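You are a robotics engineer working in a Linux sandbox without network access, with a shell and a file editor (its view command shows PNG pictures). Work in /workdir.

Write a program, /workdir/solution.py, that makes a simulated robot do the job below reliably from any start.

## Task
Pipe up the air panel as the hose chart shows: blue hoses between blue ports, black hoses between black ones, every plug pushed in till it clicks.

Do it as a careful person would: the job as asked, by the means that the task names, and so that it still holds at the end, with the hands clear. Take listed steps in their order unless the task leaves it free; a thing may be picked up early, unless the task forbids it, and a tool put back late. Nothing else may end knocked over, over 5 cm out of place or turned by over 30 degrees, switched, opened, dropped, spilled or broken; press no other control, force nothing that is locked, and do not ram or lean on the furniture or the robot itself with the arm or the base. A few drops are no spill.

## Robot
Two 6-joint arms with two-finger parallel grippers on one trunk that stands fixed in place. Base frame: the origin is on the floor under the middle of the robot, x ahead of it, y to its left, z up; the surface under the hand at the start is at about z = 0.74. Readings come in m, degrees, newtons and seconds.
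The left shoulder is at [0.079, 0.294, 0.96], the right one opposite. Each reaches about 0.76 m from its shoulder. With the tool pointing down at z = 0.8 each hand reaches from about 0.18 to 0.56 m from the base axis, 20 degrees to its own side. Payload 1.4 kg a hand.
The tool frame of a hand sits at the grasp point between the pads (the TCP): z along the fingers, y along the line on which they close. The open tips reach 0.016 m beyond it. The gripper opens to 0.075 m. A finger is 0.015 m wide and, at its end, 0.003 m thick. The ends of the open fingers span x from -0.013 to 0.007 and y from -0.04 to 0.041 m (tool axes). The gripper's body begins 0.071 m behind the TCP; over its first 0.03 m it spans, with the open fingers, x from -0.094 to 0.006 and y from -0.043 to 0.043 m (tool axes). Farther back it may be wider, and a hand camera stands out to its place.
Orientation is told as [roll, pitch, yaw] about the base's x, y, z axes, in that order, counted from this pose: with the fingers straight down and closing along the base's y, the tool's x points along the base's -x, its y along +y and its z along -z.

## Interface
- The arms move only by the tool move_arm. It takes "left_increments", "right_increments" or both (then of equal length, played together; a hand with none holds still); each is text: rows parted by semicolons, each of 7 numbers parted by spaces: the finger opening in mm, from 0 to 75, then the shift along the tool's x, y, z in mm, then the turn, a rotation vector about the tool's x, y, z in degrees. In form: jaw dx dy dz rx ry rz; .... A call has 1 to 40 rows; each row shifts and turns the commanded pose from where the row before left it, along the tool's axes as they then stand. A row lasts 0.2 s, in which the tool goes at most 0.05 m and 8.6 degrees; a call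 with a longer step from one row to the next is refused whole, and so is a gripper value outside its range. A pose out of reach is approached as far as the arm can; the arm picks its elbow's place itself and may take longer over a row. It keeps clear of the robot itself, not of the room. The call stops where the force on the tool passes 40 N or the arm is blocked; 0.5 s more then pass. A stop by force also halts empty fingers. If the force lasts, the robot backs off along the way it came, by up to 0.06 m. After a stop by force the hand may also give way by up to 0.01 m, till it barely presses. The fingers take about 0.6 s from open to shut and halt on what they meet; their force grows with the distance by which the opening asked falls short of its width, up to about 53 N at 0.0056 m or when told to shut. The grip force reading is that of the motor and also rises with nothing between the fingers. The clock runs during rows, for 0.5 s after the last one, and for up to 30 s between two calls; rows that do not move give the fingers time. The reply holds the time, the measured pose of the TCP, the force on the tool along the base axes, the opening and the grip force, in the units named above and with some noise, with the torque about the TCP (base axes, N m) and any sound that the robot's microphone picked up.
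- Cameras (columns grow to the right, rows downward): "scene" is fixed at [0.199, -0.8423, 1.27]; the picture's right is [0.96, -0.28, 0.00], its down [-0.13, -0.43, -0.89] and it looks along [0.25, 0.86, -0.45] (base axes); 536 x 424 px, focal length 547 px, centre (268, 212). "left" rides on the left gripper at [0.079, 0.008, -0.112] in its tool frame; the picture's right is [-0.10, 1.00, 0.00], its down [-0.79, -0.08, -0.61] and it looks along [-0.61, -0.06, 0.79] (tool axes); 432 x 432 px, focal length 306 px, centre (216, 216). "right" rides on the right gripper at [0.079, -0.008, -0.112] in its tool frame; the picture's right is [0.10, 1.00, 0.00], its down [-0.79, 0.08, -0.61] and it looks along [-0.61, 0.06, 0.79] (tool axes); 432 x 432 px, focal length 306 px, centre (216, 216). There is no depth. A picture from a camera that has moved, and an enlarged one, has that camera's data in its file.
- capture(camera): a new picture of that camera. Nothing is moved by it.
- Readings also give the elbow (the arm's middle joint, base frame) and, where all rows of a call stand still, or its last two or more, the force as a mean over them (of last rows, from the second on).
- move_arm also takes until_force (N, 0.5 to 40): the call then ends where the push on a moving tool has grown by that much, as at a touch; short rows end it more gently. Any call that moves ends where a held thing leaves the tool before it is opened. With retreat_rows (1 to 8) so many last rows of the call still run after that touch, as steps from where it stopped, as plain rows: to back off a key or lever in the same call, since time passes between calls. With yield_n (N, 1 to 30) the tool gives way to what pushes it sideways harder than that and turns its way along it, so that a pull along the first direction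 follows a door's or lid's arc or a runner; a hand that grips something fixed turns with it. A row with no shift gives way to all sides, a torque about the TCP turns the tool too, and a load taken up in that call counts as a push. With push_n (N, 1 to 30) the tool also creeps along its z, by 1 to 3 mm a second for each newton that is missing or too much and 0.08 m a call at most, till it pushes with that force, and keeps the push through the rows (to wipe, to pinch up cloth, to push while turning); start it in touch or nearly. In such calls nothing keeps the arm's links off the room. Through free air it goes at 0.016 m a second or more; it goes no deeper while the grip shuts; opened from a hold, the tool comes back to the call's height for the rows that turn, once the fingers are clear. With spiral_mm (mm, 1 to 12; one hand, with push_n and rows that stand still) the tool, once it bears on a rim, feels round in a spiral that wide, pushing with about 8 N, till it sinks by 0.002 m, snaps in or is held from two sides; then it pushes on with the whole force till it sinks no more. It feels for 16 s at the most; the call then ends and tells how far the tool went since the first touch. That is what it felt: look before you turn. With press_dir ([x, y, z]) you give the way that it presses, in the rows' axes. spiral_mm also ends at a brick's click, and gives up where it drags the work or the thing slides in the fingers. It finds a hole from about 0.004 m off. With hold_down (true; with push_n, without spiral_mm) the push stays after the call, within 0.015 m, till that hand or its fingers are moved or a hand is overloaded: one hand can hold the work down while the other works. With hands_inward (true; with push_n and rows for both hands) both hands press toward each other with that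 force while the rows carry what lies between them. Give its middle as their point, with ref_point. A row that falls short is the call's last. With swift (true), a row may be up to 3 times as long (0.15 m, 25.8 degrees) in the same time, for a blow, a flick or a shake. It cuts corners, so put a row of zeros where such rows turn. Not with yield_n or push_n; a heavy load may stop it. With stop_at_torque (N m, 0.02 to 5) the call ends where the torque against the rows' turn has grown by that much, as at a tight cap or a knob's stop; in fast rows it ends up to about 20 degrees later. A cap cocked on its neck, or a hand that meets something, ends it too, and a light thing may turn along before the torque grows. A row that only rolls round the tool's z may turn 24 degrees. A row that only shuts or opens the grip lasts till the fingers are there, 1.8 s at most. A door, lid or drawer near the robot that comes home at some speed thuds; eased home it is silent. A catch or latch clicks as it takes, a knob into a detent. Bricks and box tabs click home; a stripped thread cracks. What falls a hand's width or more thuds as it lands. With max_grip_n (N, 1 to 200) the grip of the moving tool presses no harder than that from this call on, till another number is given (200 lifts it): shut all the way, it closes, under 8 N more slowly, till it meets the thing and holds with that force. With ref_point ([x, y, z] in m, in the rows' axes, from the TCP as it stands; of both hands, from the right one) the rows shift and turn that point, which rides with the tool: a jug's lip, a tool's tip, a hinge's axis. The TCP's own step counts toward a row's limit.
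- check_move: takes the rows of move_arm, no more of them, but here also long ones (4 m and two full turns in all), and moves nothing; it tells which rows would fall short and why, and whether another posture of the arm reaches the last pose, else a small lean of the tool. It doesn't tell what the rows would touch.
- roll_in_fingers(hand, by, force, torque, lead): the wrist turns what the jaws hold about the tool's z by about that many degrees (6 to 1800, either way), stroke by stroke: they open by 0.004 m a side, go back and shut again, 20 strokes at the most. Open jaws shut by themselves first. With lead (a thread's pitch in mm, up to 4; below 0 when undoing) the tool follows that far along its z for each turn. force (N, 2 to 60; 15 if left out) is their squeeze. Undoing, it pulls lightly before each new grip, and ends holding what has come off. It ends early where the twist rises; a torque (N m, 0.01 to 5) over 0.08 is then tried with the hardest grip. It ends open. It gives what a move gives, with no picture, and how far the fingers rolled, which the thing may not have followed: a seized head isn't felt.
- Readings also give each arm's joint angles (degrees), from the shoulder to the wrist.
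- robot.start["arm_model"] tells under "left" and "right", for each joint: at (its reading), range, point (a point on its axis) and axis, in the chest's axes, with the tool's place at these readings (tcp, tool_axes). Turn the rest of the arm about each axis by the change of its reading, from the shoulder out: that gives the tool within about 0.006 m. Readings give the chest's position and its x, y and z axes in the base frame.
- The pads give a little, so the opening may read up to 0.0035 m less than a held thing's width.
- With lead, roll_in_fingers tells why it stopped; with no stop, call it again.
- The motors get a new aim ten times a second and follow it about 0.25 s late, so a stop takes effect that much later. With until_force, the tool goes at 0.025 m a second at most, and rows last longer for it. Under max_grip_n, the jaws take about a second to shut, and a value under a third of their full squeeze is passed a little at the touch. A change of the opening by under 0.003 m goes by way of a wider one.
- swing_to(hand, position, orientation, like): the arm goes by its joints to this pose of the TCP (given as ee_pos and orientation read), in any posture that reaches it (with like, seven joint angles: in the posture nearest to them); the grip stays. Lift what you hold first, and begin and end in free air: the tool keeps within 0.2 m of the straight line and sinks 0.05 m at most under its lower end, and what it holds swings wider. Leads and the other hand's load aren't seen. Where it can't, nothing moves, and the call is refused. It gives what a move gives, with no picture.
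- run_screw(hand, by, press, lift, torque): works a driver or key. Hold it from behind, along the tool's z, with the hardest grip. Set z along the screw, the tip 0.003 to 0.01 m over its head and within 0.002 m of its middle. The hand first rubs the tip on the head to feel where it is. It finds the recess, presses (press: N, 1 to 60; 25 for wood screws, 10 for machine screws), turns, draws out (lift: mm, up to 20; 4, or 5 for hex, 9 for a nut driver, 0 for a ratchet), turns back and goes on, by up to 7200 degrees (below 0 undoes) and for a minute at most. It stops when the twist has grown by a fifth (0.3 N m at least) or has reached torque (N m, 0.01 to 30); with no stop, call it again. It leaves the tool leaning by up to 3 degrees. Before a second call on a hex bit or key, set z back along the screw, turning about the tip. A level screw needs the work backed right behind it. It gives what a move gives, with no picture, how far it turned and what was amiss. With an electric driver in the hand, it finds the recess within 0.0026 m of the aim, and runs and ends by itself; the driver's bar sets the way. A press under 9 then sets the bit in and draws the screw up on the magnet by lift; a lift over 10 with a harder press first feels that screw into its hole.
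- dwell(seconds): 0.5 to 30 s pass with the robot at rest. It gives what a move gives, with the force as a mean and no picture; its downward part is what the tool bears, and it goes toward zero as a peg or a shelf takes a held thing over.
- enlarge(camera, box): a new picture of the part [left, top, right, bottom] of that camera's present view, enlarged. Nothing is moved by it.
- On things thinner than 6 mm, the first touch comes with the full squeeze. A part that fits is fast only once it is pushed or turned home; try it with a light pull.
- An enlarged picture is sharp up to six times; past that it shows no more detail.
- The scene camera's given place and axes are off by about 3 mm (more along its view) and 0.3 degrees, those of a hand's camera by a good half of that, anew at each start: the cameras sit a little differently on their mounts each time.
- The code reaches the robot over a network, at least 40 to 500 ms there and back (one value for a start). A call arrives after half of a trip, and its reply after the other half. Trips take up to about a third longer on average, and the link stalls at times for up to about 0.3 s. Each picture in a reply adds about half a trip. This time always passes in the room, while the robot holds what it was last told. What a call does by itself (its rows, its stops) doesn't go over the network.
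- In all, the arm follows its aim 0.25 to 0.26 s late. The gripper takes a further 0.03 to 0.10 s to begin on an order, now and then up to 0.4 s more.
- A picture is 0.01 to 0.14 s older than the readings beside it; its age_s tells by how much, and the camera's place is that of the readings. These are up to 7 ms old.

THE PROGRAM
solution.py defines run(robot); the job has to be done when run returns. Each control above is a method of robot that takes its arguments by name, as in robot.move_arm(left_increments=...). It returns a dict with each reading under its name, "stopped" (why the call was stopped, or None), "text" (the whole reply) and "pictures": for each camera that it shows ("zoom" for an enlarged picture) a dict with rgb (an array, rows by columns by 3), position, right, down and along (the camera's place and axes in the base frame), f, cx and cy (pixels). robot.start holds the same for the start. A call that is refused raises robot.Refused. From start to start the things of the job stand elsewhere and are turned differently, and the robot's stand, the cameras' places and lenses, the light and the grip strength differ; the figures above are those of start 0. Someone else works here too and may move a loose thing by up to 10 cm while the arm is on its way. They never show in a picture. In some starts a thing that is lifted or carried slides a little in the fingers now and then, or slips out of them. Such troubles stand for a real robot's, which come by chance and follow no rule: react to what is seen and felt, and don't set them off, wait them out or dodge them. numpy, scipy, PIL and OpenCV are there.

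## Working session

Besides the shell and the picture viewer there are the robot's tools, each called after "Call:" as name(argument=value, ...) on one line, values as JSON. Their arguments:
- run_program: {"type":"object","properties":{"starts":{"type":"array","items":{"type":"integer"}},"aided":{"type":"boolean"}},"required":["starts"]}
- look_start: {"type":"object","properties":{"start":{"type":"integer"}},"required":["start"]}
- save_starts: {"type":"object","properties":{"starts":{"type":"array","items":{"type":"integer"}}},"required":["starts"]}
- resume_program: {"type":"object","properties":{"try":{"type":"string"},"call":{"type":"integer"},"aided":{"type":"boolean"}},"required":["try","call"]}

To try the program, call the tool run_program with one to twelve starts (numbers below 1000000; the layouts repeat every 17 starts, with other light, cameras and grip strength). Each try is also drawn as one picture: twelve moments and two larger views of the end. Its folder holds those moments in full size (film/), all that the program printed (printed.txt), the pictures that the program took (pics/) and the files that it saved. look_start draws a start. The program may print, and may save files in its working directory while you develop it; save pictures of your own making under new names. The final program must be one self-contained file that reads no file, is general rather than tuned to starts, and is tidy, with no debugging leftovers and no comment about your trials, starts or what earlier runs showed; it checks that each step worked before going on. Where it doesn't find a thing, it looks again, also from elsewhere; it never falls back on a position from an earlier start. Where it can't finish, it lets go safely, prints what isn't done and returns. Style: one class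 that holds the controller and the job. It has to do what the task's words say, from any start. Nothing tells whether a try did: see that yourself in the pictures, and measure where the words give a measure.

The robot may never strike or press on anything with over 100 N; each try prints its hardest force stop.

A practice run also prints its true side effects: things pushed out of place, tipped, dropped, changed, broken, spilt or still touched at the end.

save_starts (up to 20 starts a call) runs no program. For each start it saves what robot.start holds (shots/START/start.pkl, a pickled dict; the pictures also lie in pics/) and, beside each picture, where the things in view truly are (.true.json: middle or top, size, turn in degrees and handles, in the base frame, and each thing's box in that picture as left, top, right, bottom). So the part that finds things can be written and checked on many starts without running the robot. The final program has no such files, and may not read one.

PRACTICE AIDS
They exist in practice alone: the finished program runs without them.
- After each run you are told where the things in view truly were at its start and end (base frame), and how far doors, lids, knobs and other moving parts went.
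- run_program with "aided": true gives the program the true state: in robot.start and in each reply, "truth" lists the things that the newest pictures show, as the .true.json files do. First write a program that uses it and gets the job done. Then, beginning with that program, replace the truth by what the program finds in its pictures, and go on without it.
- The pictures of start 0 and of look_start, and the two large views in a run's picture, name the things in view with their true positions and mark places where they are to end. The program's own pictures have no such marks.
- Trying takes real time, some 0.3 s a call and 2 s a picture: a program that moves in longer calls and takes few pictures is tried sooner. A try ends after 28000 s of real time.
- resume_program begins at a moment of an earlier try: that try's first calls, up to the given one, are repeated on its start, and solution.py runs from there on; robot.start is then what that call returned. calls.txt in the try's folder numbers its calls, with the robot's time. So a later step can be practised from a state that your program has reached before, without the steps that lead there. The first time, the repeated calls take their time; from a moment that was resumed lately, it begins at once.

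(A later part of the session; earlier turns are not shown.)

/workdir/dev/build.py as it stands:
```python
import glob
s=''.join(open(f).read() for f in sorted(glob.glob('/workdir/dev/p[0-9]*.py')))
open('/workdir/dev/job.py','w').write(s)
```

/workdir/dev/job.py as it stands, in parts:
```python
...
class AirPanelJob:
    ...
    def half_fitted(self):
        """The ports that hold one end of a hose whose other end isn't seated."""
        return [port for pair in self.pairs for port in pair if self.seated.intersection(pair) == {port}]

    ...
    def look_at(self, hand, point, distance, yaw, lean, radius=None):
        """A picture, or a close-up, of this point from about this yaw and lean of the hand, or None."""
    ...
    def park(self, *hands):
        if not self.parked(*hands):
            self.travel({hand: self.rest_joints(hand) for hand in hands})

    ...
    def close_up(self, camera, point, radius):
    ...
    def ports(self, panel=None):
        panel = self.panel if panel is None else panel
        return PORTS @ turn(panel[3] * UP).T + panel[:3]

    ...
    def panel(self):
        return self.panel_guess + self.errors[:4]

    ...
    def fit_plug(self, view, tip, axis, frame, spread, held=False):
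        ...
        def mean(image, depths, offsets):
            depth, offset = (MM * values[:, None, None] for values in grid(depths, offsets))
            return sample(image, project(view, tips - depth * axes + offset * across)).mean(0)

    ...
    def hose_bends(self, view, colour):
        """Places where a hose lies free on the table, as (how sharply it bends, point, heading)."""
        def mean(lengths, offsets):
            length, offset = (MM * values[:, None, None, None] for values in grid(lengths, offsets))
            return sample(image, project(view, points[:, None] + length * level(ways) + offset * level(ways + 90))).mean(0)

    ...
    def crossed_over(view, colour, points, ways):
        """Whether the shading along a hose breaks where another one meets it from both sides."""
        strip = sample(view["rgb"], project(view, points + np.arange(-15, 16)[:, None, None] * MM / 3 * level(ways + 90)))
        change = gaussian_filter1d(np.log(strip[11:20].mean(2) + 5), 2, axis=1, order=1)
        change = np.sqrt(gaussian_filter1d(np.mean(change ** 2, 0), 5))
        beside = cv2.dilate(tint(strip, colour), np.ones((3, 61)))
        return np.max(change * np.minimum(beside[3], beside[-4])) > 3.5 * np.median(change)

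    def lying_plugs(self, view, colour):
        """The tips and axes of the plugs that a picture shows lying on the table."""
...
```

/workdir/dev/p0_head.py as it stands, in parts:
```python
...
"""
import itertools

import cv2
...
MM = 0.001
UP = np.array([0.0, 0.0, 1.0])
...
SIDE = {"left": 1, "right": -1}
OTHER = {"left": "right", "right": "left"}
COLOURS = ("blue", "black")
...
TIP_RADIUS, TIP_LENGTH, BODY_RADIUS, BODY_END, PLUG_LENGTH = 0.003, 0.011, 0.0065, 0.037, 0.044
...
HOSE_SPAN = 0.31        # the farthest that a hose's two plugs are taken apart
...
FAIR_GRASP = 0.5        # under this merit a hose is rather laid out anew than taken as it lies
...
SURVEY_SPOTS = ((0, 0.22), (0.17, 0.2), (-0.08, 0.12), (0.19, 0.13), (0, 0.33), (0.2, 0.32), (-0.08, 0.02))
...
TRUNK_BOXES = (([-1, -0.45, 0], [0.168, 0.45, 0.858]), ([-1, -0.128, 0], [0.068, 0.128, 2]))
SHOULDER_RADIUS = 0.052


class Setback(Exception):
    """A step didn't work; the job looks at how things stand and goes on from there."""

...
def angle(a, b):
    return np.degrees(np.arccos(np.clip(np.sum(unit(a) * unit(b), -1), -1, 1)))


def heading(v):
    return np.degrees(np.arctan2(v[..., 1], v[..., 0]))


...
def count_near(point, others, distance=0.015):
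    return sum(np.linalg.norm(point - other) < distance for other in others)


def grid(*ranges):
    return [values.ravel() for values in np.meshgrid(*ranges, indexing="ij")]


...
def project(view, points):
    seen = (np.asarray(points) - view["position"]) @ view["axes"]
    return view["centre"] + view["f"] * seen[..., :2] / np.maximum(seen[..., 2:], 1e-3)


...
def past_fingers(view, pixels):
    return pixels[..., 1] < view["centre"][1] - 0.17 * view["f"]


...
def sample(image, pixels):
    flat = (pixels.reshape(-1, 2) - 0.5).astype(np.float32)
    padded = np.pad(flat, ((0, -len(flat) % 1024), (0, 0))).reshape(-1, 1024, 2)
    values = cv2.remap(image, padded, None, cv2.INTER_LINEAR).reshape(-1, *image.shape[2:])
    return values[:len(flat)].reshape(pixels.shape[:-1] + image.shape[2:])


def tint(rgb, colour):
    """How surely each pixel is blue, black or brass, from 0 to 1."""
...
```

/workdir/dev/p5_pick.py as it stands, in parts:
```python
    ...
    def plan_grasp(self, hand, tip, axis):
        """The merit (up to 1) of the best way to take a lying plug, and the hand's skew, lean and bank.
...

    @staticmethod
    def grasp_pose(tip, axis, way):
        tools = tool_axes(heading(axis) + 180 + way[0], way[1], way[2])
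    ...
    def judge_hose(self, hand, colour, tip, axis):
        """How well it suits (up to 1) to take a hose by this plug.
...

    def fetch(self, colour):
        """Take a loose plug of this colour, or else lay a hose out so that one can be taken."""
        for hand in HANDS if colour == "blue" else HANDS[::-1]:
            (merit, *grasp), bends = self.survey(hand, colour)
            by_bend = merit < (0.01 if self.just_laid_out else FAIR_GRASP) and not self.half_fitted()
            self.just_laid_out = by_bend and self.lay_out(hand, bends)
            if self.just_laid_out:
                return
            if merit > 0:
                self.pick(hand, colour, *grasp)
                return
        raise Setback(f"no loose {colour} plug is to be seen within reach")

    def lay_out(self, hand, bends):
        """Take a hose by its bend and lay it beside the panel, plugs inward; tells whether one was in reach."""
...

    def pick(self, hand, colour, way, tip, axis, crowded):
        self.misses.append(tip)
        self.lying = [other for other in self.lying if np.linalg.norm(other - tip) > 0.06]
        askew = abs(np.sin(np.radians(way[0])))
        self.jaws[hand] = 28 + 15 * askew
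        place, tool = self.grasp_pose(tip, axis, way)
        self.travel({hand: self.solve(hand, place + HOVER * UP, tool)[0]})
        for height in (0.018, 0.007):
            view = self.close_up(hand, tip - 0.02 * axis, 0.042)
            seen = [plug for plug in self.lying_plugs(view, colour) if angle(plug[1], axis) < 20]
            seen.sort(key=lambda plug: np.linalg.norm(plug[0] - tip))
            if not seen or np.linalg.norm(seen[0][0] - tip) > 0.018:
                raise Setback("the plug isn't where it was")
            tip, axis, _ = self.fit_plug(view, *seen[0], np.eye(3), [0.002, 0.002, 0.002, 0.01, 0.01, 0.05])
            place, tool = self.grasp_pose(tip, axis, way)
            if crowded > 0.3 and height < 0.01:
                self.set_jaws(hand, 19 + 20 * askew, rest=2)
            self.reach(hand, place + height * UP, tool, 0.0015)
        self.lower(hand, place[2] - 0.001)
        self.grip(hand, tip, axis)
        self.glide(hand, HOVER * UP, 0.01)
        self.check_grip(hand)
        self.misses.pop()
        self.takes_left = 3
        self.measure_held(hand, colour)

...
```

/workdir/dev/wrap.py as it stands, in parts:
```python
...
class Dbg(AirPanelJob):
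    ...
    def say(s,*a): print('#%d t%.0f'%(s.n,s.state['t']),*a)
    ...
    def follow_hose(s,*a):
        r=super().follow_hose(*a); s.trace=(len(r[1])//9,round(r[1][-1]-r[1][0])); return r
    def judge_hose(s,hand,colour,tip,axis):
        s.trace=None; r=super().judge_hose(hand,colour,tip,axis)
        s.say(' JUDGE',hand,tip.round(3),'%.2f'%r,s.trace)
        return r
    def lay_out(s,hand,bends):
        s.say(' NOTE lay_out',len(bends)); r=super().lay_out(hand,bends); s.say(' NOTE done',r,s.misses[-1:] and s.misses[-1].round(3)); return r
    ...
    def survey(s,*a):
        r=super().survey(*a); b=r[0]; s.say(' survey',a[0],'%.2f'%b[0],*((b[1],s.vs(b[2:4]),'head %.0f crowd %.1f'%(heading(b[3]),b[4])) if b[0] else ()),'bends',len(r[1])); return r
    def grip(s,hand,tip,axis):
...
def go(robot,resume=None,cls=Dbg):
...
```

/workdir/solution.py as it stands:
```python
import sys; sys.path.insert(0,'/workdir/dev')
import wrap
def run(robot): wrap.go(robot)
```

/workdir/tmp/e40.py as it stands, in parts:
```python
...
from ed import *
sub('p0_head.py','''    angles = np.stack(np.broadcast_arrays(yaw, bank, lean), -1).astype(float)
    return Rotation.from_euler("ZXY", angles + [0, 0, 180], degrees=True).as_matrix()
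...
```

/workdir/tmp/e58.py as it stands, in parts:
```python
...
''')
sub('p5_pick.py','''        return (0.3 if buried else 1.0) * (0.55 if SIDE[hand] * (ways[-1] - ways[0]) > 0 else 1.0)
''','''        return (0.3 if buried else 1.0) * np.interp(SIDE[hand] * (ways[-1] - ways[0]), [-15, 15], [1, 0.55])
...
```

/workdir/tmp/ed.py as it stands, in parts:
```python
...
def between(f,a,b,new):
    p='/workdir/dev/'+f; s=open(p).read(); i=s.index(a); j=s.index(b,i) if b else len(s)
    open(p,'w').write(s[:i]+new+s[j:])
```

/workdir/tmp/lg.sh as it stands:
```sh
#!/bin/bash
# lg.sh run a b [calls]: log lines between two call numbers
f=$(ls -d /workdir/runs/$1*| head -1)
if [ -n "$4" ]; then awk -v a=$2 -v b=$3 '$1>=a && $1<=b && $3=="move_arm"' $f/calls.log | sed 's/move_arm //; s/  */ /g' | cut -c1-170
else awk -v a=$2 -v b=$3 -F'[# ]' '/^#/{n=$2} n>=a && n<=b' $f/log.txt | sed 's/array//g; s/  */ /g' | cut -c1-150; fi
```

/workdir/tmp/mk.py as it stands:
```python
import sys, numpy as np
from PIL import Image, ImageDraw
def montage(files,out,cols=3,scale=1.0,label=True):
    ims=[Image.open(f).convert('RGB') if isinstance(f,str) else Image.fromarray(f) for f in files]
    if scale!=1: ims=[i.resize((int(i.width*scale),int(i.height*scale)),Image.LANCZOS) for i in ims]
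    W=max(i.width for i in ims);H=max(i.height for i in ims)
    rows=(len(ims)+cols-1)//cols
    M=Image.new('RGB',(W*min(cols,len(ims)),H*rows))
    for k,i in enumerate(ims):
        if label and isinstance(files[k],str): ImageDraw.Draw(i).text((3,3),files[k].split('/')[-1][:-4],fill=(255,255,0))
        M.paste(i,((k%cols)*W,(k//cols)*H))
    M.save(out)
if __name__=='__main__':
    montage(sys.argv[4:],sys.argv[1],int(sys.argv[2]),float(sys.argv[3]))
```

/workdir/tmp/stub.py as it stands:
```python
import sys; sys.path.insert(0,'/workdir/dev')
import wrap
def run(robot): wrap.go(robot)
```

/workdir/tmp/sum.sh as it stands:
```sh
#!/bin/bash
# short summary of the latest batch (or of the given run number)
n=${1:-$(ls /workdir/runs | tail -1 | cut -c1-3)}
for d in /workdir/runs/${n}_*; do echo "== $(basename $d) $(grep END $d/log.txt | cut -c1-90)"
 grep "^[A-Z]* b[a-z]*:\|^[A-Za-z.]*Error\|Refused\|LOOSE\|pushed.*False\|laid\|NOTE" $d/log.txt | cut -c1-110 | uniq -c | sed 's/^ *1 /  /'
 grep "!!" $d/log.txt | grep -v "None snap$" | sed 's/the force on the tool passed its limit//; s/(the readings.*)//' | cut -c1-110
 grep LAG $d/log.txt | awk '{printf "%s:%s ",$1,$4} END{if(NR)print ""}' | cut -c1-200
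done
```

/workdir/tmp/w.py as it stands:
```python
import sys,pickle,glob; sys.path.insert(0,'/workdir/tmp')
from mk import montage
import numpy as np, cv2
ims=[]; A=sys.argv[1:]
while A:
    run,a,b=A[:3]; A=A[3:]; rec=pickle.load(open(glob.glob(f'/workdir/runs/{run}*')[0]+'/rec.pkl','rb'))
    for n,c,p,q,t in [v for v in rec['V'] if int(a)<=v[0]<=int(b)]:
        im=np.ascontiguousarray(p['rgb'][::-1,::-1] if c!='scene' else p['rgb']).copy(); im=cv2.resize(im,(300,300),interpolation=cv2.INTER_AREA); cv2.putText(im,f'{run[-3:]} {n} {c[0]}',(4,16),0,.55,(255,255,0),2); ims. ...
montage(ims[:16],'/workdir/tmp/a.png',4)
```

View /workdir/tmp/a.png

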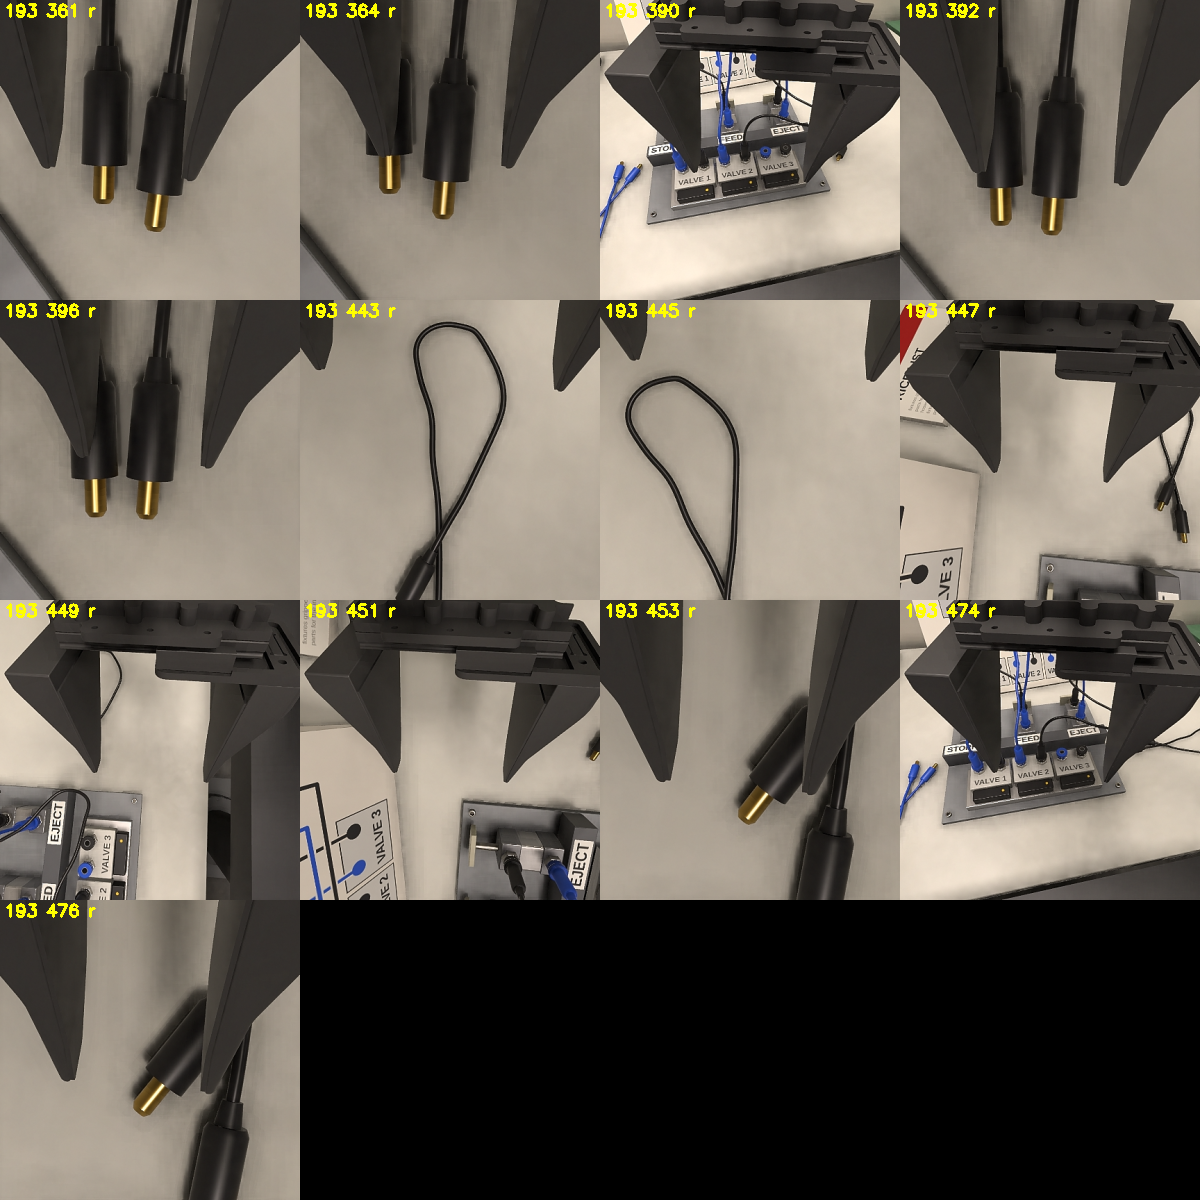

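```bash
cd /workdir && cat > tmp/e59.py <<'E'
import sys; sys.path.insert(0,'/workdir/tmp'); from ed import *
between('p5_pick.py',"    @staticmethod\n    def crowding(","    def fetch(",'''    def rate_plug(self, hand, view, tip, axis):
        """The grasp of a plug that lies in this view, with regard to what lies where the fingers go."""
        depth, offset = (MM * values[:, None] for values in grid(np.arange(16, 40, 2), np.r_[-18:-10, 11:19]))
        pixels = project(view, tip - depth * axis + offset * np.cross(UP, axis))
        covered = sum(sample(tint(view["rgb"], colour), pixels) for colour in COLOURS)
        crowding, missed = min(1.0, 6 * np.mean(past_fingers(view, pixels) * covered)), count_near(tip, self.misses)
        merit, way = self.plan_grasp(hand, tip, axis)
        return Grasp(merit * (1 - 0.5 * crowding) * 0.5 ** missed, way, tip, axis, crowding > 0.3 or missed > 0)

    def inspect(self, hand, colour, grasp):
        """Rate a grasp anew from a close look at the plug and its hose.

        Lifting a hose from under another could knot the two.  And a hose keeps its curve: taken by
        the plug from which it curves to the far side, its arch later stands clear of the valve ports.
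        """
        view = self.look_at(hand, grasp.tip - 0.135 * grasp.axis, 0.3, heading(-grasp.axis), 20, radius=0.1)
        if view is None:
            return grasp._replace(merit=0.8 * grasp.merit)
        near = self.close_up(hand, grasp.tip - 0.02 * grasp.axis, 0.05)
        seen = self.nearest_plug(near, colour, grasp.tip)
        if seen and np.all(past_fingers(near, project(near, seen[0] - np.outer([0, PLUG_LENGTH], seen[1])))):
            grasp = self.rate_plug(hand, near, *seen)
        points, ways = self.follow_hose(view, colour, grasp.tip, grasp.axis)
        buried = self.crossed_over(view, colour, points[:410], ways[:410])
        curve = np.interp(SIDE[hand] * (ways[-1] - ways[0]), [-15, 0], [1, 0.55])
        return grasp._replace(merit=grasp.merit * curve * (0.3 if buried else 1))

    def nearest_plug(self, view, colour, tip):
        """The tip and axis of the lying plug that is seen about here, or None."""
        seen = [plug for plug in self.lying_plugs(view, colour) if np.linalg.norm(plug[0] - tip) < 0.018]
        return min(seen, key=lambda plug: np.linalg.norm(plug[0] - tip), default=None)

    def survey(self, hand, colour):
        """Look over one side of the table; gives the best grasp of a loose plug, and the hoses' bends."""
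        best, bends, inspected, known, self.lying = Grasp(0), [], [], self.lying, []
        self.park(OTHER[hand])
        self.jaws[hand] = 75
        for looks, (along, across) in enumerate(SURVEY_SPOTS):
            spot = np.r_[self.panel[:2] + [along, SIDE[hand] * across], self.table]
            view = self.look_at(hand, spot, 0.28, 90 * SIDE[hand], 20)
            if view is None:
                continue
            bends += self.hose_bends(view, colour)
            grasps = [self.rate_plug(hand, view, tip, axis) for tip, axis in self.lying_plugs(view, colour)]
            self.lying += [grasp.tip for grasp in grasps]
            for port in self.half_fitted():
                grasps = [grasp for grasp in grasps if not count_near(grasp.tip, known)
                          and np.linalg.norm(grasp.tip - self.ports()[port]) < HOSE_SPAN]
            for grasp in sorted(grasps, key=lambda grasp: -grasp.merit):
                if grasp.merit > best.merit and not count_near(grasp.tip, inspected, 0.01):
                    inspected.append(grasp.tip)
                    best = max(best, self.inspect(hand, colour, grasp), key=lambda grasp: grasp.merit)
            if best.merit > max(0.75 - 0.1 * looks, FAIR_GRASP):
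                break
        if self.half_fitted():
            self.lying = known
        nearest = [min((np.linalg.norm(bend[1] - tip) for tip in self.lying), default=1) for bend in bends]
        return best, [bend for bend, distance in zip(bends, nearest) if 0.06 < distance < 0.24]

''')
sub('p5_pick.py','''            (merit, *grasp), bends = self.survey(hand, colour)
            by_bend = merit < (0.01''','''            grasp, bends = self.survey(hand, colour)
            by_bend = grasp.merit < (0.01''','''            if merit > 0:
                self.pick(hand, colour, *grasp)''','''            if grasp.merit > 0:
                self.pick(hand, colour, grasp)''',
'''    def pick(self, hand, colour, way, tip, axis, crowded):
''','''    def pick(self, hand, colour, grasp):
        _, way, tip, axis, crowded = grasp
''','''            seen = [plug for plug in self.lying_plugs(view, colour) if angle(plug[1], axis) < 20]
            seen.sort(key=lambda plug: np.linalg.norm(plug[0] - tip))
            if not seen or np.linalg.norm(seen[0][0] - tip) > 0.018:
                raise Setback("the plug isn't where it was")
            tip, axis, _ = self.fit_plug(view, *seen[0], np''','''            seen = self.nearest_plug(view, colour, tip)
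            if seen is None or angle(seen[1], axis) > 20:
                raise Setback("the plug isn't where it was")
            tip, axis, _ = self.fit_plug(view, *seen, np''',"if crowded > 0.3 and height","if crowded and height")
sub('p0_head.py','import itertools\n','import collections\nimport itertools\n','''SHOULDER_RADIUS = 0.052
''','''SHOULDER_RADIUS = 0.052

# How a lying plug can be taken: a merit up to 1, the hand's way (see plan_grasp), and whether room is tight.
Grasp = collections.namedtuple("Grasp", "merit way tip axis crowded", defaults=[None] * 4)
''')
between('wrap.py',"    def judge_hose(s,hand","    def lay_out(s,hand",'''    def inspect(s,hand,colour,g):
        s.trace=None; r=super().inspect(hand,colour,g)
        s.say(' JUDGE',hand,r.tip.round(3),'%.2f -> %.2f'%(g.merit,r.merit),'moved %.0f turned %.0f'%(np.linalg.norm(r.tip-g.tip)*1000,angle(r.axis,g.axis)),r.crowded,s.trace)
        return r
''')
sub('wrap.py',"'head %.0f crowd %.1f'%(heading(b[3]),b[4])","'head %.0f crowd %s'%(heading(b[3]),b[4])")
E
python3 tmp/e59.py && python3 dev/build.py && cat tmp/res.sh && tmp/res.sh 033_start193 351 && cat solution.py
```

```text
#!/bin/bash
printf "import sys; sys.path.insert(0,'/workdir/dev')\nimport wrap\ndef run(robot): wrap.go(robot,('$1',$2))\n" > /workdir/solution.py
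import sys; sys.path.insert(0,'/workdir/dev')
import wrap
def run(robot): wrap.go(robot,('033_start193',351))
```

Call:
resume_program(try="033_start193", call=351, aided=true)

```text
start 193: the program ran to its end; ended at 927 s after 237 calls; force stops 0; side effects: none; picture: runs/034_start193/film.png
truly, at the start (base frame, m): blue air hose middle [0.362, 0.3, 0.745]; blue hose plug middle [0.287, 0.219, 0.746], turned -32.0 degrees; blue hose plug middle [0.319, 0.198, 0.746], turned -33.0 degrees; black air hose middle [0.321, -0.376, 0.744]; black hose plug middle [0.23, -0.303, 0.746], turned 41.0 degrees; black hose plug middle [0.3, -0.264, 0.747], turned 13.0 degrees; blue air hose middle [0.372, 0.299, 0.745]; blue hose plug middle [0.386, 0.188, 0.747], turned -155.0 degrees; blue hose plug middle [0.417, 0.2, 0.746], turned -165.0 degrees; black air hose middle [0.329, -0.338, 0.744]; black hose plug middle [0.345, -0.226, 0.746], turned 163.0 degrees; black hose plug middle [0.383, -0.243, 0.746], turned 161.0 degrees; blue air hose middle [0.505, 0.284, 0.743]; blue hose plug middle [0.475, 0.178, 0.746], turned 170.0 degrees; blue hose plug middle [0.514, 0.174, 0.746], turned 172.0 degrees; black air hose middle [0.559, -0.361, 0.743]
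truly, at the end (base frame, m): blue air hose middle [0.434, 0.015, 0.886]; blue hose plug middle [0.35, 0.065, 0.807], turned 151.0 degrees; blue hose plug middle [0.43, -0.02, 0.807], turned 132.0 degrees; black air hose middle [0.388, -0.116, 0.816]; black hose plug middle [0.35, -0.037, 0.807], turned -36.0 degrees; black hose plug middle [0.475, -0.125, 0.807], turned 43.0 degrees; blue air hose middle [0.357, 0.02, 0.853]; blue hose plug middle [0.43, 0.085, 0.807], turned -44.0 degrees; blue hose plug middle [0.35, -0.071, 0.807], turned -15.0 degrees; black air hose middle [0.427, -0.012, 0.895]; black hose plug middle [0.351, -0.104, 0.807], turned 34.0 degrees; black hose plug middle [0.475, 0.085, 0.807], turned 26.0 degrees; blue air hose middle [0.422, -0.057, 0.9]; blue hose plug middle [0.349, -0.002, 0.808], turned 159.0 degrees; blue hose plug middle [0.43, -0.125, 0.807], turned 176.0 degrees; black air hose middle [0.443, 0.069, 0.849]
```

```bash
cd /workdir && grep "JUDGE\|survey\|grip\|NOTE\|^[A-Z]\|Error" runs/034_start193/log.txt | cut -c1-140; cp tmp/stub.py solution.py
```

```text
#356 t559  JUDGE right [ 0.342 -0.194  0.747] 0.50 -> 0.28 moved 1 turned 0 True (58, -133)
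#359 t561  JUDGE right [ 0.329 -0.201  0.747] 0.50 -> 0.50 moved 3 turned 4 True (58, 115)
#371 t582  survey right 0.50 [ 0 38  0] c [ 0.344 -0.218  0.747] err [-9.3  2.2  0.4] tilt 90/90 head 132 crowd True bends 240
#382 t600  grip right c [ 0.341 -0.216  0.745] err [-16.5   0.2  -0.7] tilt 90/90 w 0.0119
#400 t639  grip left c [ 0.265 -0.225  0.902] err [-9.8  2.9  1.3] tilt 1/2 w 0.0117
STOPPER black: a move was out of reach
#476 t740  JUDGE left [0.399 0.194 0.747] 0.38 -> 0.38 moved 2 turned 0 False (58, -135)
#488 t762  survey left 0.38 [180   0   0] c [0.377 0.196 0.747] err [-15.7   5.9   0.4] tilt 90/90 head -4 crowd False bends 101
#488 t762  NOTE lay_out 101
#501 t793  NOTE done True [0.206 0.248 0.743]
#506 t800  JUDGE left [0.438 0.207 0.747] 1.00 -> 0.55 moved 0 turned 0 False (58, 165)
#512 t809  survey left 0.55 [ 0 38  0] c [0.434 0.228 0.747] err [-15.9   3.3   0.4] tilt 90/90 head -80 crowd False bends 0
#522 t822  grip left c [0.435 0.232 0.745] err [-13.1   9.4  -1.7] tilt 90/92 w 0.0112
#541 t864  grip right c [0.294 0.207 0.896] err [-9.5  2.9  3. ] tilt 1/0 w 0.0115
All twelve plugs have clicked in.
```

Call:
run_program(starts=[173,174,177,178,179,181], aided=true)

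```text
start 173: the program ran to its end; ended at 1200 s after 650 calls; force stops 0; side effects: none; picture: runs/035_start173/film.png
truly, at the start (base frame, m): blue air hose middle [0.455, 0.21, 0.743]; blue hose plug middle [0.357, 0.156, 0.746], turned 131.0 degrees; blue hose plug middle [0.414, 0.098, 0.746], turned 149.0 degrees; black air hose middle [0.395, -0.479, 0.743]; black hose plug middle [0.388, -0.369, 0.746], turned -5.0 degrees; black hose plug middle [0.428, -0.373, 0.746], turned -3.0 degrees; blue air hose middle [0.507, 0.231, 0.746]; blue hose plug middle [0.486, 0.123, 0.746], turned 167.0 degrees; blue hose plug middle [0.511, 0.127, 0.747], turned -154.0 degrees; black air hose middle [0.477, -0.431, 0.743]; black hose plug middle [0.469, -0.321, 0.746], turned -4.0 degrees; black hose plug middle [0.509, -0.325, 0.746], turned -2.0 degrees; blue air hose middle [0.685, 0.146, 0.743]; blue hose plug middle [0.662, 0.038, 0.746], turned 174.0 degrees; blue hose plug middle [0.702, 0.037, 0.746], turned 176.0 degrees; black air hose middle [0.668, -0.453, 0.743]
truly, at the end (base frame, m): blue air hose middle [0.521, -0.074, 0.901]; blue hose plug middle [0.45, -0.035, 0.807], turned 128.0 degrees; blue hose plug middle [0.53, -0.12, 0.807], turned 151.0 degrees; black air hose middle [0.536, -0.149, 0.897]; black hose plug middle [0.575, -0.225, 0.807], turned 50.0 degrees; black hose plug middle [0.45, -0.137, 0.807], turned 13.0 degrees; blue air hose middle [0.507, -0.165, 0.908]; blue hose plug middle [0.45, -0.103, 0.807], turned -151.0 degrees; blue hose plug middle [0.53, -0.225, 0.807], turned 133.0 degrees; black air hose middle [0.538, -0.028, 0.841]; black hose plug middle [0.575, -0.119, 0.808], turned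 51.0 degrees; black hose plug middle [0.45, -0.069, 0.807], turned -3.0 degrees; blue air hose middle [0.5, -0.093, 0.907]; blue hose plug middle [0.53, -0.015, 0.807], turned 133.0 degrees; blue hose plug middle [0.45, -0.171, 0.807], turned 139.0 degrees; black air hose middle [0.508, -0.105, 0.896]

start 174: the program ran to its end; ended at 1105 s after 519 calls; force stops 0; side effects: none; picture: runs/035_start174/film.png
truly, at the start (base frame, m): blue air hose middle [0.286, 0.124, 0.743]; blue hose plug middle [0.263, 0.016, 0.746], turned 174.0 degrees; blue hose plug middle [0.303, 0.015, 0.746], turned 176.0 degrees; black air hose middle [0.328, -0.436, 0.743]; black hose plug middle [0.33, -0.325, 0.746], turned -10.0 degrees; black hose plug middle [0.369, -0.333, 0.746], turned -8.0 degrees; blue air hose middle [0.385, 0.239, 0.743]; blue hose plug middle [0.381, 0.129, 0.746], turned -176.0 degrees; blue hose plug middle [0.421, 0.134, 0.746], turned -174.0 degrees; black air hose middle [0.481, -0.47, 0.743]; black hose plug middle [0.421, -0.376, 0.746], turned 24.0 degrees; black hose plug middle [0.458, -0.361, 0.746], turned 26.0 degrees; blue air hose middle [0.488, 0.208, 0.743]; blue hose plug middle [0.511, 0.1, 0.746], turned -162.0 degrees; blue hose plug middle [0.548, 0.116, 0.746], turned -159.0 degrees; black air hose middle [0.575, -0.476, 0.743]
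truly, at the end (base frame, m): blue air hose middle [0.46, -0.098, 0.905]; blue hose plug middle [0.48, -0.014, 0.807], turned 121.0 degrees; blue hose plug middle [0.4, -0.171, 0.807], turned 160.0 degrees; black air hose middle [0.49, -0.03, 0.844]; black hose plug middle [0.525, -0.119, 0.808], turned 56.0 degrees; black hose plug middle [0.4, -0.069, 0.807], turned 22.0 degrees; blue air hose middle [0.477, -0.074, 0.894]; blue hose plug middle [0.4, -0.035, 0.807], turned 121.0 degrees; blue hose plug middle [0.48, -0.12, 0.807], turned 143.0 degrees; black air hose middle [0.494, -0.148, 0.893]; black hose plug middle [0.525, -0.225, 0.807], turned 36.0 degrees; black hose plug middle [0.4, -0.137, 0.807], turned 53.0 degrees; blue air hose middle [0.472, -0.15, 0.9]; blue hose plug middle [0.4, -0.103, 0.807], turned 175.0 degrees; blue hose plug middle [0.48, -0.225, 0.807], turned -180.0 degrees; black air hose middle [0.475, -0.102, 0.896]

start 177: the program ran to its end; ended at 894 s after 492 calls; force stops 0; side effects: none; picture: runs/035_start177/film.png
truly, at the start (base frame, m): blue air hose middle [0.288, 0.288, 0.744]; blue hose plug middle [0.33, 0.186, 0.746], turned -147.0 degrees; blue hose plug middle [0.363, 0.207, 0.746], turned -147.0 degrees; black air hose middle [0.34, -0.331, 0.743]; black hose plug middle [0.276, -0.241, 0.746], turned 28.0 degrees; black hose plug middle [0.312, -0.224, 0.746], turned -161.0 degrees; blue air hose middle [0.341, 0.24, 0.743]; blue hose plug middle [0.384, 0.138, 0.746], turned -152.0 degrees; blue hose plug middle [0.417, 0.16, 0.746], turned -150.0 degrees; black air hose middle [0.423, -0.378, 0.743]; black hose plug middle [0.42, -0.266, 0.746], turned 161.0 degrees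; black hose plug middle [0.46, -0.274, 0.746], turned -9.0 degrees; blue air hose middle [0.532, 0.267, 0.743]; blue hose plug middle [0.497, 0.162, 0.746], turned 167.0 degrees; blue hose plug middle [0.537, 0.157, 0.746], turned 170.0 degrees; black air hose middle [0.604, -0.401, 0.743]
truly, at the end (base frame, m): blue air hose middle [0.469, -0.105, 0.903]; blue hose plug middle [0.4, -0.053, 0.807], turned 157.0 degrees; blue hose plug middle [0.48, -0.175, 0.807], turned -177.0 degrees; black air hose middle [0.495, 0.015, 0.843]; black hose plug middle [0.525, -0.07, 0.807], turned 49.0 degrees; black hose plug middle [0.4, -0.019, 0.807], turned 19.0 degrees; blue air hose middle [0.454, -0.055, 0.905]; blue hose plug middle [0.48, 0.035, 0.807], turned 133.0 degrees; blue hose plug middle [0.399, -0.121, 0.808], turned 128.0 degrees; black air hose middle [0.491, -0.098, 0.894]; black hose plug middle [0.525, -0.175, 0.807], turned 50.0 degrees; black hose plug middle [0.4, -0.087, 0.807], turned 38.0 degrees; blue air hose middle [0.462, -0.024, 0.905]; blue hose plug middle [0.4, 0.015, 0.807], turned 124.0 degrees; blue hose plug middle [0.48, -0.07, 0.807], turned 151.0 degrees; black air hose middle [0.473, -0.052, 0.896]

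start 178: the program ran to its end; ended at 863 s after 482 calls; force stops 0; side effects: none; picture: runs/035_start178/film.png
truly, at the start (base frame, m): blue air hose middle [0.317, 0.278, 0.743]; blue hose plug middle [0.351, 0.173, 0.746], turned -152.0 degrees; blue hose plug middle [0.386, 0.192, 0.746], turned -153.0 degrees; black air hose middle [0.326, -0.399, 0.743]; black hose plug middle [0.33, -0.288, 0.746], turned -11.0 degrees; black hose plug middle [0.369, -0.297, 0.746], turned -9.0 degrees; blue air hose middle [0.44, 0.283, 0.743]; blue hose plug middle [0.431, 0.173, 0.746], turned 12.0 degrees; blue hose plug middle [0.471, 0.177, 0.746], turned -175.0 degrees; black air hose middle [0.435, -0.398, 0.743]; black hose plug middle [0.431, -0.287, 0.746], turned -7.0 degrees; black hose plug middle [0.471, -0.293, 0.746], turned -4.0 degrees; blue air hose middle [0.516, 0.247, 0.743]; blue hose plug middle [0.557, 0.144, 0.746], turned -149.0 degrees; blue hose plug middle [0.591, 0.166, 0.746], turned -148.0 degrees; black air hose middle [0.552, -0.384, 0.743]
truly, at the end (base frame, m): blue air hose middle [0.512, -0.112, 0.906]; blue hose plug middle [0.45, -0.053, 0.807], turned 161.0 degrees; blue hose plug middle [0.53, -0.175, 0.807], turned 176.0 degrees; black air hose middle [0.518, -0.063, 0.896]; black hose plug middle [0.45, -0.155, 0.807], turned 47.0 degrees; black hose plug middle [0.574, 0.035, 0.807], turned -5.0 degrees; blue air hose middle [0.505, -0.027, 0.909]; blue hose plug middle [0.45, 0.015, 0.807], turned 144.0 degrees; blue hose plug middle [0.53, -0.07, 0.807], turned 147.0 degrees; black air hose middle [0.537, -0.102, 0.899]; black hose plug middle [0.575, -0.175, 0.807], turned 54.0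 degrees; black hose plug middle [0.45, -0.087, 0.807], turned 37.0 degrees; blue air hose middle [0.511, -0.053, 0.904]; blue hose plug middle [0.531, 0.035, 0.807], turned 135.0 degrees; blue hose plug middle [0.45, -0.121, 0.808], turned 138.0 degrees; black air hose middle [0.542, 0.018, 0.84]

start 179: the program ran to its end; ended at 825 s after 510 calls; force stops 0; side effects: none; picture: runs/035_start179/film.png
truly, at the start (base frame, m): blue air hose middle [0.344, 0.131, 0.743]; blue hose plug middle [0.308, 0.027, 0.746], turned 167.0 degrees; blue hose plug middle [0.347, 0.021, 0.746], turned 169.0 degrees; black air hose middle [0.41, -0.447, 0.743]; black hose plug middle [0.373, -0.343, 0.746], turned 11.0 degrees; black hose plug middle [0.412, -0.336, 0.746], turned 13.0 degrees; blue air hose middle [0.428, 0.188, 0.743]; blue hose plug middle [0.428, 0.078, 0.746], turned -174.0 degrees; blue hose plug middle [0.467, 0.085, 0.746], turned -172.0 degrees; black air hose middle [0.494, -0.476, 0.743]; black hose plug middle [0.479, -0.366, 0.746], turned -1.0 degrees; black hose plug middle [0.519, -0.368, 0.746], turned 1.0 degrees; blue air hose middle [0.503, 0.219, 0.743]; blue hose plug middle [0.531, 0.112, 0.746], turned -160.0 degrees; blue hose plug middle [0.568, 0.129, 0.746], turned -157.0 degrees; black air hose middle [0.577, -0.432, 0.743]
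truly, at the end (base frame, m): blue air hose middle [0.506, -0.108, 0.905]; blue hose plug middle [0.53, -0.015, 0.807], turned 132.0 degrees; blue hose plug middle [0.45, -0.171, 0.808], turned 140.0 degrees; black air hose middle [0.541, -0.149, 0.895]; black hose plug middle [0.575, -0.225, 0.807], turned 47.0 degrees; black hose plug middle [0.45, -0.137, 0.808], turned 17.0 degrees; blue air hose middle [0.501, -0.078, 0.91]; blue hose plug middle [0.45, -0.035, 0.807], turned 137.0 degrees; blue hose plug middle [0.53, -0.12, 0.807], turned 142.0 degrees; black air hose middle [0.525, -0.104, 0.897]; black hose plug middle [0.45, -0.205, 0.807], turned 39.0 degrees; black hose plug middle [0.575, -0.015, 0.807], turned -11.0 degrees; blue air hose middle [0.519, -0.156, 0.903]; blue hose plug middle [0.45, -0.103, 0.807], turned 173.0 degrees; blue hose plug middle [0.53, -0.225, 0.807], turned 178.0 degrees; black air hose middle [0.545, -0.04, 0.825]

start 181: the program ran to its end; ended at 1003 s after 529 calls; force stops 0; side effects: none; picture: runs/035_start181/film.png
truly, at the start (base frame, m): blue air hose middle [0.37, 0.296, 0.743]; blue hose plug middle [0.322, 0.196, 0.746], turned 160.0 degrees; blue hose plug middle [0.361, 0.185, 0.746], turned 162.0 degrees; black air hose middle [0.277, -0.267, 0.743]; black hose plug middle [0.256, -0.158, 0.746], turned 2.0 degrees; black hose plug middle [0.296, -0.157, 0.746], turned 5.0 degrees; blue air hose middle [0.461, 0.308, 0.743]; blue hose plug middle [0.407, 0.211, 0.746], turned 157.0 degrees; blue hose plug middle [0.445, 0.198, 0.746], turned 159.0 degrees; black air hose middle [0.418, -0.374, 0.743]; black hose plug middle [0.417, -0.263, 0.746], turned -8.0 degrees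; black hose plug middle [0.456, -0.27, 0.746], turned -6.0 degrees; blue air hose middle [0.589, 0.28, 0.743]; blue hose plug middle [0.516, 0.197, 0.746], turned 145.0 degrees; blue hose plug middle [0.55, 0.176, 0.746], turned 147.0 degrees; black air hose middle [0.485, -0.339, 0.743]
truly, at the end (base frame, m): blue air hose middle [0.474, 0.004, 0.892]; blue hose plug middle [0.4, 0.065, 0.807], turned 132.0 degrees; blue hose plug middle [0.48, -0.02, 0.807], turned 118.0 degrees; black air hose middle [0.452, 0.001, 0.883]; black hose plug middle [0.4, -0.105, 0.807], turned 42.0 degrees; black hose plug middle [0.524, 0.085, 0.807], turned 14.0 degrees; blue air hose middle [0.472, -0.063, 0.901]; blue hose plug middle [0.4, -0.003, 0.807], turned 175.0 degrees; blue hose plug middle [0.48, -0.125, 0.807], turned 179.0 degrees; black air hose middle [0.488, 0.071, 0.841]; black hose plug middle [0.525, -0.019, 0.808], turned 58.0 degrees; black hose plug middle [0.4, 0.031, 0.808], turned 1.0 degrees; blue air hose middle [0.464, -0.009, 0.901]; blue hose plug middle [0.48, 0.085, 0.807], turned 143.0 degrees; blue hose plug middle [0.4, -0.071, 0.807], turned 138.0 degrees; black air hose middle [0.493, -0.048, 0.893]
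```

```bash
cd /workdir && tmp/sum.sh | head -70; grep -h -B6 -A3 "a move was out" runs/034_start193/log.txt | cut -c1-160; cat runs/034_start193/text.log | cut -c1-400 | tail -5; cat runs/034_start193/full.log | cut -c1-500 | head
```

```text
== 035_start173 #650 t1200 END seated [0, 1, 2, 3, 4, 5, 6, 7, 8, 9, 10, 11]
  #289 t521  NOTE lay_out 189
  #302 t561  NOTE done True [0.522 0.225 0.742]
  #392 t724  NOTE lay_out 101
  #402 t753  NOTE done True [ 0.668 -0.498  0.742]
  #442 t829  laid [ 0.436 -0.362  0.806]
  #553 t1017  NOTE lay_out 155
  #569 t1058  NOTE done True [0.691 0.223 0.742]
== 035_start174 #519 t1104 END seated [0, 1, 2, 3, 4, 5, 6, 7, 8, 9, 10, 11]
  STOPPER black: a move was stopped in row 9 (right hand): the held thing left the tool; the commanded pose is n
  STOPPER black: the right hand holds no plug (opening 0.2 mm)
#359 t759   !! move_arm stopped in row 9 (right hand): the held thing left the tool; the commanded pose is now
#359:136 
== 035_start177 #492 t894 END seated [0, 1, 2, 3, 4, 5, 6, 7, 8, 9, 10, 11]
  STOPPER black: a move was stopped in row 9 (right hand): the held thing left the tool; the commanded pose is n
  STOPPER black: the right hand holds no plug (opening 0.1 mm)
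#342 t610   !! move_arm stopped in row 9 (right hand): the held thing left the tool; the commanded pose is now
#342:128 
== 035_start178 #482 t863 END seated [0, 1, 2, 3, 4, 5, 6, 7, 8, 9, 10, 11]
== 035_start179 #510 t825 END seated [0, 1, 2, 3, 4, 5, 6, 7, 8, 9, 10, 11]
== 035_start181 #529 t1002 END seated [0, 1, 2, 3, 4, 5, 6, 7, 8, 9, 10, 11]
#455 t709   port (array([ 0.3403, -0.1002,  0.7966]), array([ 0.9, -2. , -0.2]))
#455 t709   held right True 2 tip [16.   1.2 32. ] ang 38.3 side -0.0 out 25.0 off 5.8 c [ 0.337 -0.099  0.825] err [-9.7  4.7  0.5] tilt 0/12
#459 t712   port (array([ 0.3417, -0.0987,  0.7966]), array([1. , 1.1, 0.2]))
#459 t712   held right True 2 tip [16.1  1.4 32. ] ang 38.3 side -0.0 out 25.0 off 5.7 c [ 0.339 -0.102  0.826] err [-9.6  5.2  2. ] tilt 0/12
#465 t722   !! move_arm None snap
#467 t724  pushed right True calls 8 gap [-0.3 -0.9  7. ] true miss (ahead,left) [-2.7 -0.1] tilt 12
STOPPER black: a move was out of reach
#471 t734 STEP (4, 6) held [] seated [0, 1, 2, 3, 5, 7, 8, 9, 10, 11]
#476 t740  JUDGE left [0.399 0.194 0.747] 0.38 -> 0.38 moved 2 turned 0 False (58, -135)
#488 t762  survey left 0.38 [180   0   0] c [0.377 0.196 0.747] err [-15.7   5.9   0.4] tilt 90/90 head -4 crowd False bends 101
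583 {"right joints allow a turn about the tool's z of": '[110.0, -120.0]'}
585 {'left_mean force': '[-1.7, -0.63, -0.92]', 'right_mean force': '[-0.83, 0.1, 1.85]', "right joints allow a turn about the tool's z of": '[110.0, -120.0]'}
586 {"right joints allow a turn about the tool's z of": '[20.0, -130.0]'}
587 {"right joints allow a turn about the tool's z of": '[110.0, -130.0]'}
588 {"right joints allow a turn about the tool's z of": '[140.0, -110.0]'}
422 t: 667.7
left_ee_pos: [0.4643, 0.0892, 0.8303]
left_orientation: [0.8, -62.0, -48.7]
left_ft_force: [-6.4, 3.8, 11.8]
left_torque: [0.04, 0.06, 0.02]
left_width: 0.0116
left_grip_force: 50.1
left_joint angles: [20.2, 26.7, 0.0, 133.9, -39.6, 65.8, -14.2]
left_elbow: [0.1904, 0.2506, 1.196]
right_ee_pos: [0.3349, -0.1104, 0.8891]
```

```bash
cd /workdir && tmp/lg.sh 034 398 471 | grep -v "held left\|port" | cut -c1-170; python3 tmp/w.py 034 400 460; tmp/lg.sh 034 467 471 c; grep -A16 "^469\|^468\|^470" runs/034_start193/full.log | cut -c1-300 | head -20
```

```text
#399 t637 hanging c [ 0.265 -0.225 0.902] err [-8.8 2.9 1.3] tilt 1/2 moved [-0. -0.2 1.8]
#400 t639 grip left c [ 0.265 -0.225 0.902] err [-9.8 2.9 1.3] tilt 1/2 w 0.0117
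#401 t639 STEP (5, 7) held ['left', 'right'] seated [0, 1, 2, 3, 8, 9, 10, 11]
#405 t650 held right True 2 tip [16.9 0.4 31.8] ang 38.3 side 0.0 out 25.6 off 5.0 c [ 0.343 -0.101 1.031] err [-7.8 4.8 0.4] tilt 1/2
#423 t669 !! move_arm None snap
#425 t671 pushed left True calls 6 gap [0.3 0.4 6.6] true miss (ahead,left) [-0.6 0.2] tilt 1
#430 t681 held right True 2 tip [17.1 0.8 32.1] ang 38.3 side 0.0 out 25.9 off 5.2 c [ 0.338 -0.101 0.867] err [-11.1 4.9 0.2] tilt 0/0
#433 t684 held right True 2 tip [16.5 0.9 32.2] ang 38.3 side -0.0 out 25.4 off 5.6 c [ 0.34 -0.1 0.837] err [-10.6 3.4 1.3] tilt 0/1
#437 t687 held right True 2 tip [16.7 0.7 32.2] ang 38.3 side -0.0 out 25.6 off 5.5 c [ 0.342 -0.101 0.827] err [-11. 3.4 1.9] tilt 0/1
#445 t700 pushed right False calls 8 gap [ 0.9 -0.6 7.8] 
#447 t702 held right True 2 tip [16.6 1.3 31.7] ang 38.3 side 0.0 out 25.3 off 5.2 c [ 0.338 -0.101 0.825] err [-10.5 4.9 1.5] tilt 1/11
#451 t706 held right True 2 tip [16.1 1.2 31.8] ang 38.3 side -0.0 out 24.9 off 5.6 c [ 0.337 -0.101 0.838] err [-10.6 7.1 1.7] tilt 0/12
#455 t709 held right True 2 tip [16. 1.2 32. ] ang 38.3 side -0.0 out 25.0 off 5.8 c [ 0.337 -0.099 0.825] err [-9.7 4.7 0.5] tilt 0/12
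#459 t712 held right True 2 tip [16.1 1.4 32. ] ang 38.3 side -0.0 out 25.0 off 5.7 c [ 0.339 -0.102 0.826] err [-9.6 5.2 2. ] tilt 0/12
#465 t722 !! move_arm None snap
#467 t724 pushed right True calls 8 gap [-0.3 -0.9 7. ] true miss (ahead,left) [-2.7 -0.1] tilt 12
STOPPER black: a move was out of reach
#471 t734 STEP (4, 6) held [] seated [0, 1, 2, 3, 5, 7, 8, 9, 10, 11]
468 725.9 | r [ 0.33 -0.111 0.818] lag [ 4.9 5.7 12.6] F [-0.5, -0.9, 0.2] w 27.7 
469 727.0 | r [ 0.324 -0.116 0.807] lag [ -6.6 -5.4 -11.3] F [-0.2, 2.0, 3.3] w 27.7 
470 728.6 | r [ 0.303 -0.14 0.828] lag [ -4.2 -3.3 -10.6] F [2.3, 3.4, -4.1] w 27.7 
471 733.5 | r [ 0.296 -0.363 1.026] lag [ -3.8 -3.3 -13.5] F [0.5, -0.7, -2.7] w 27.7 
```

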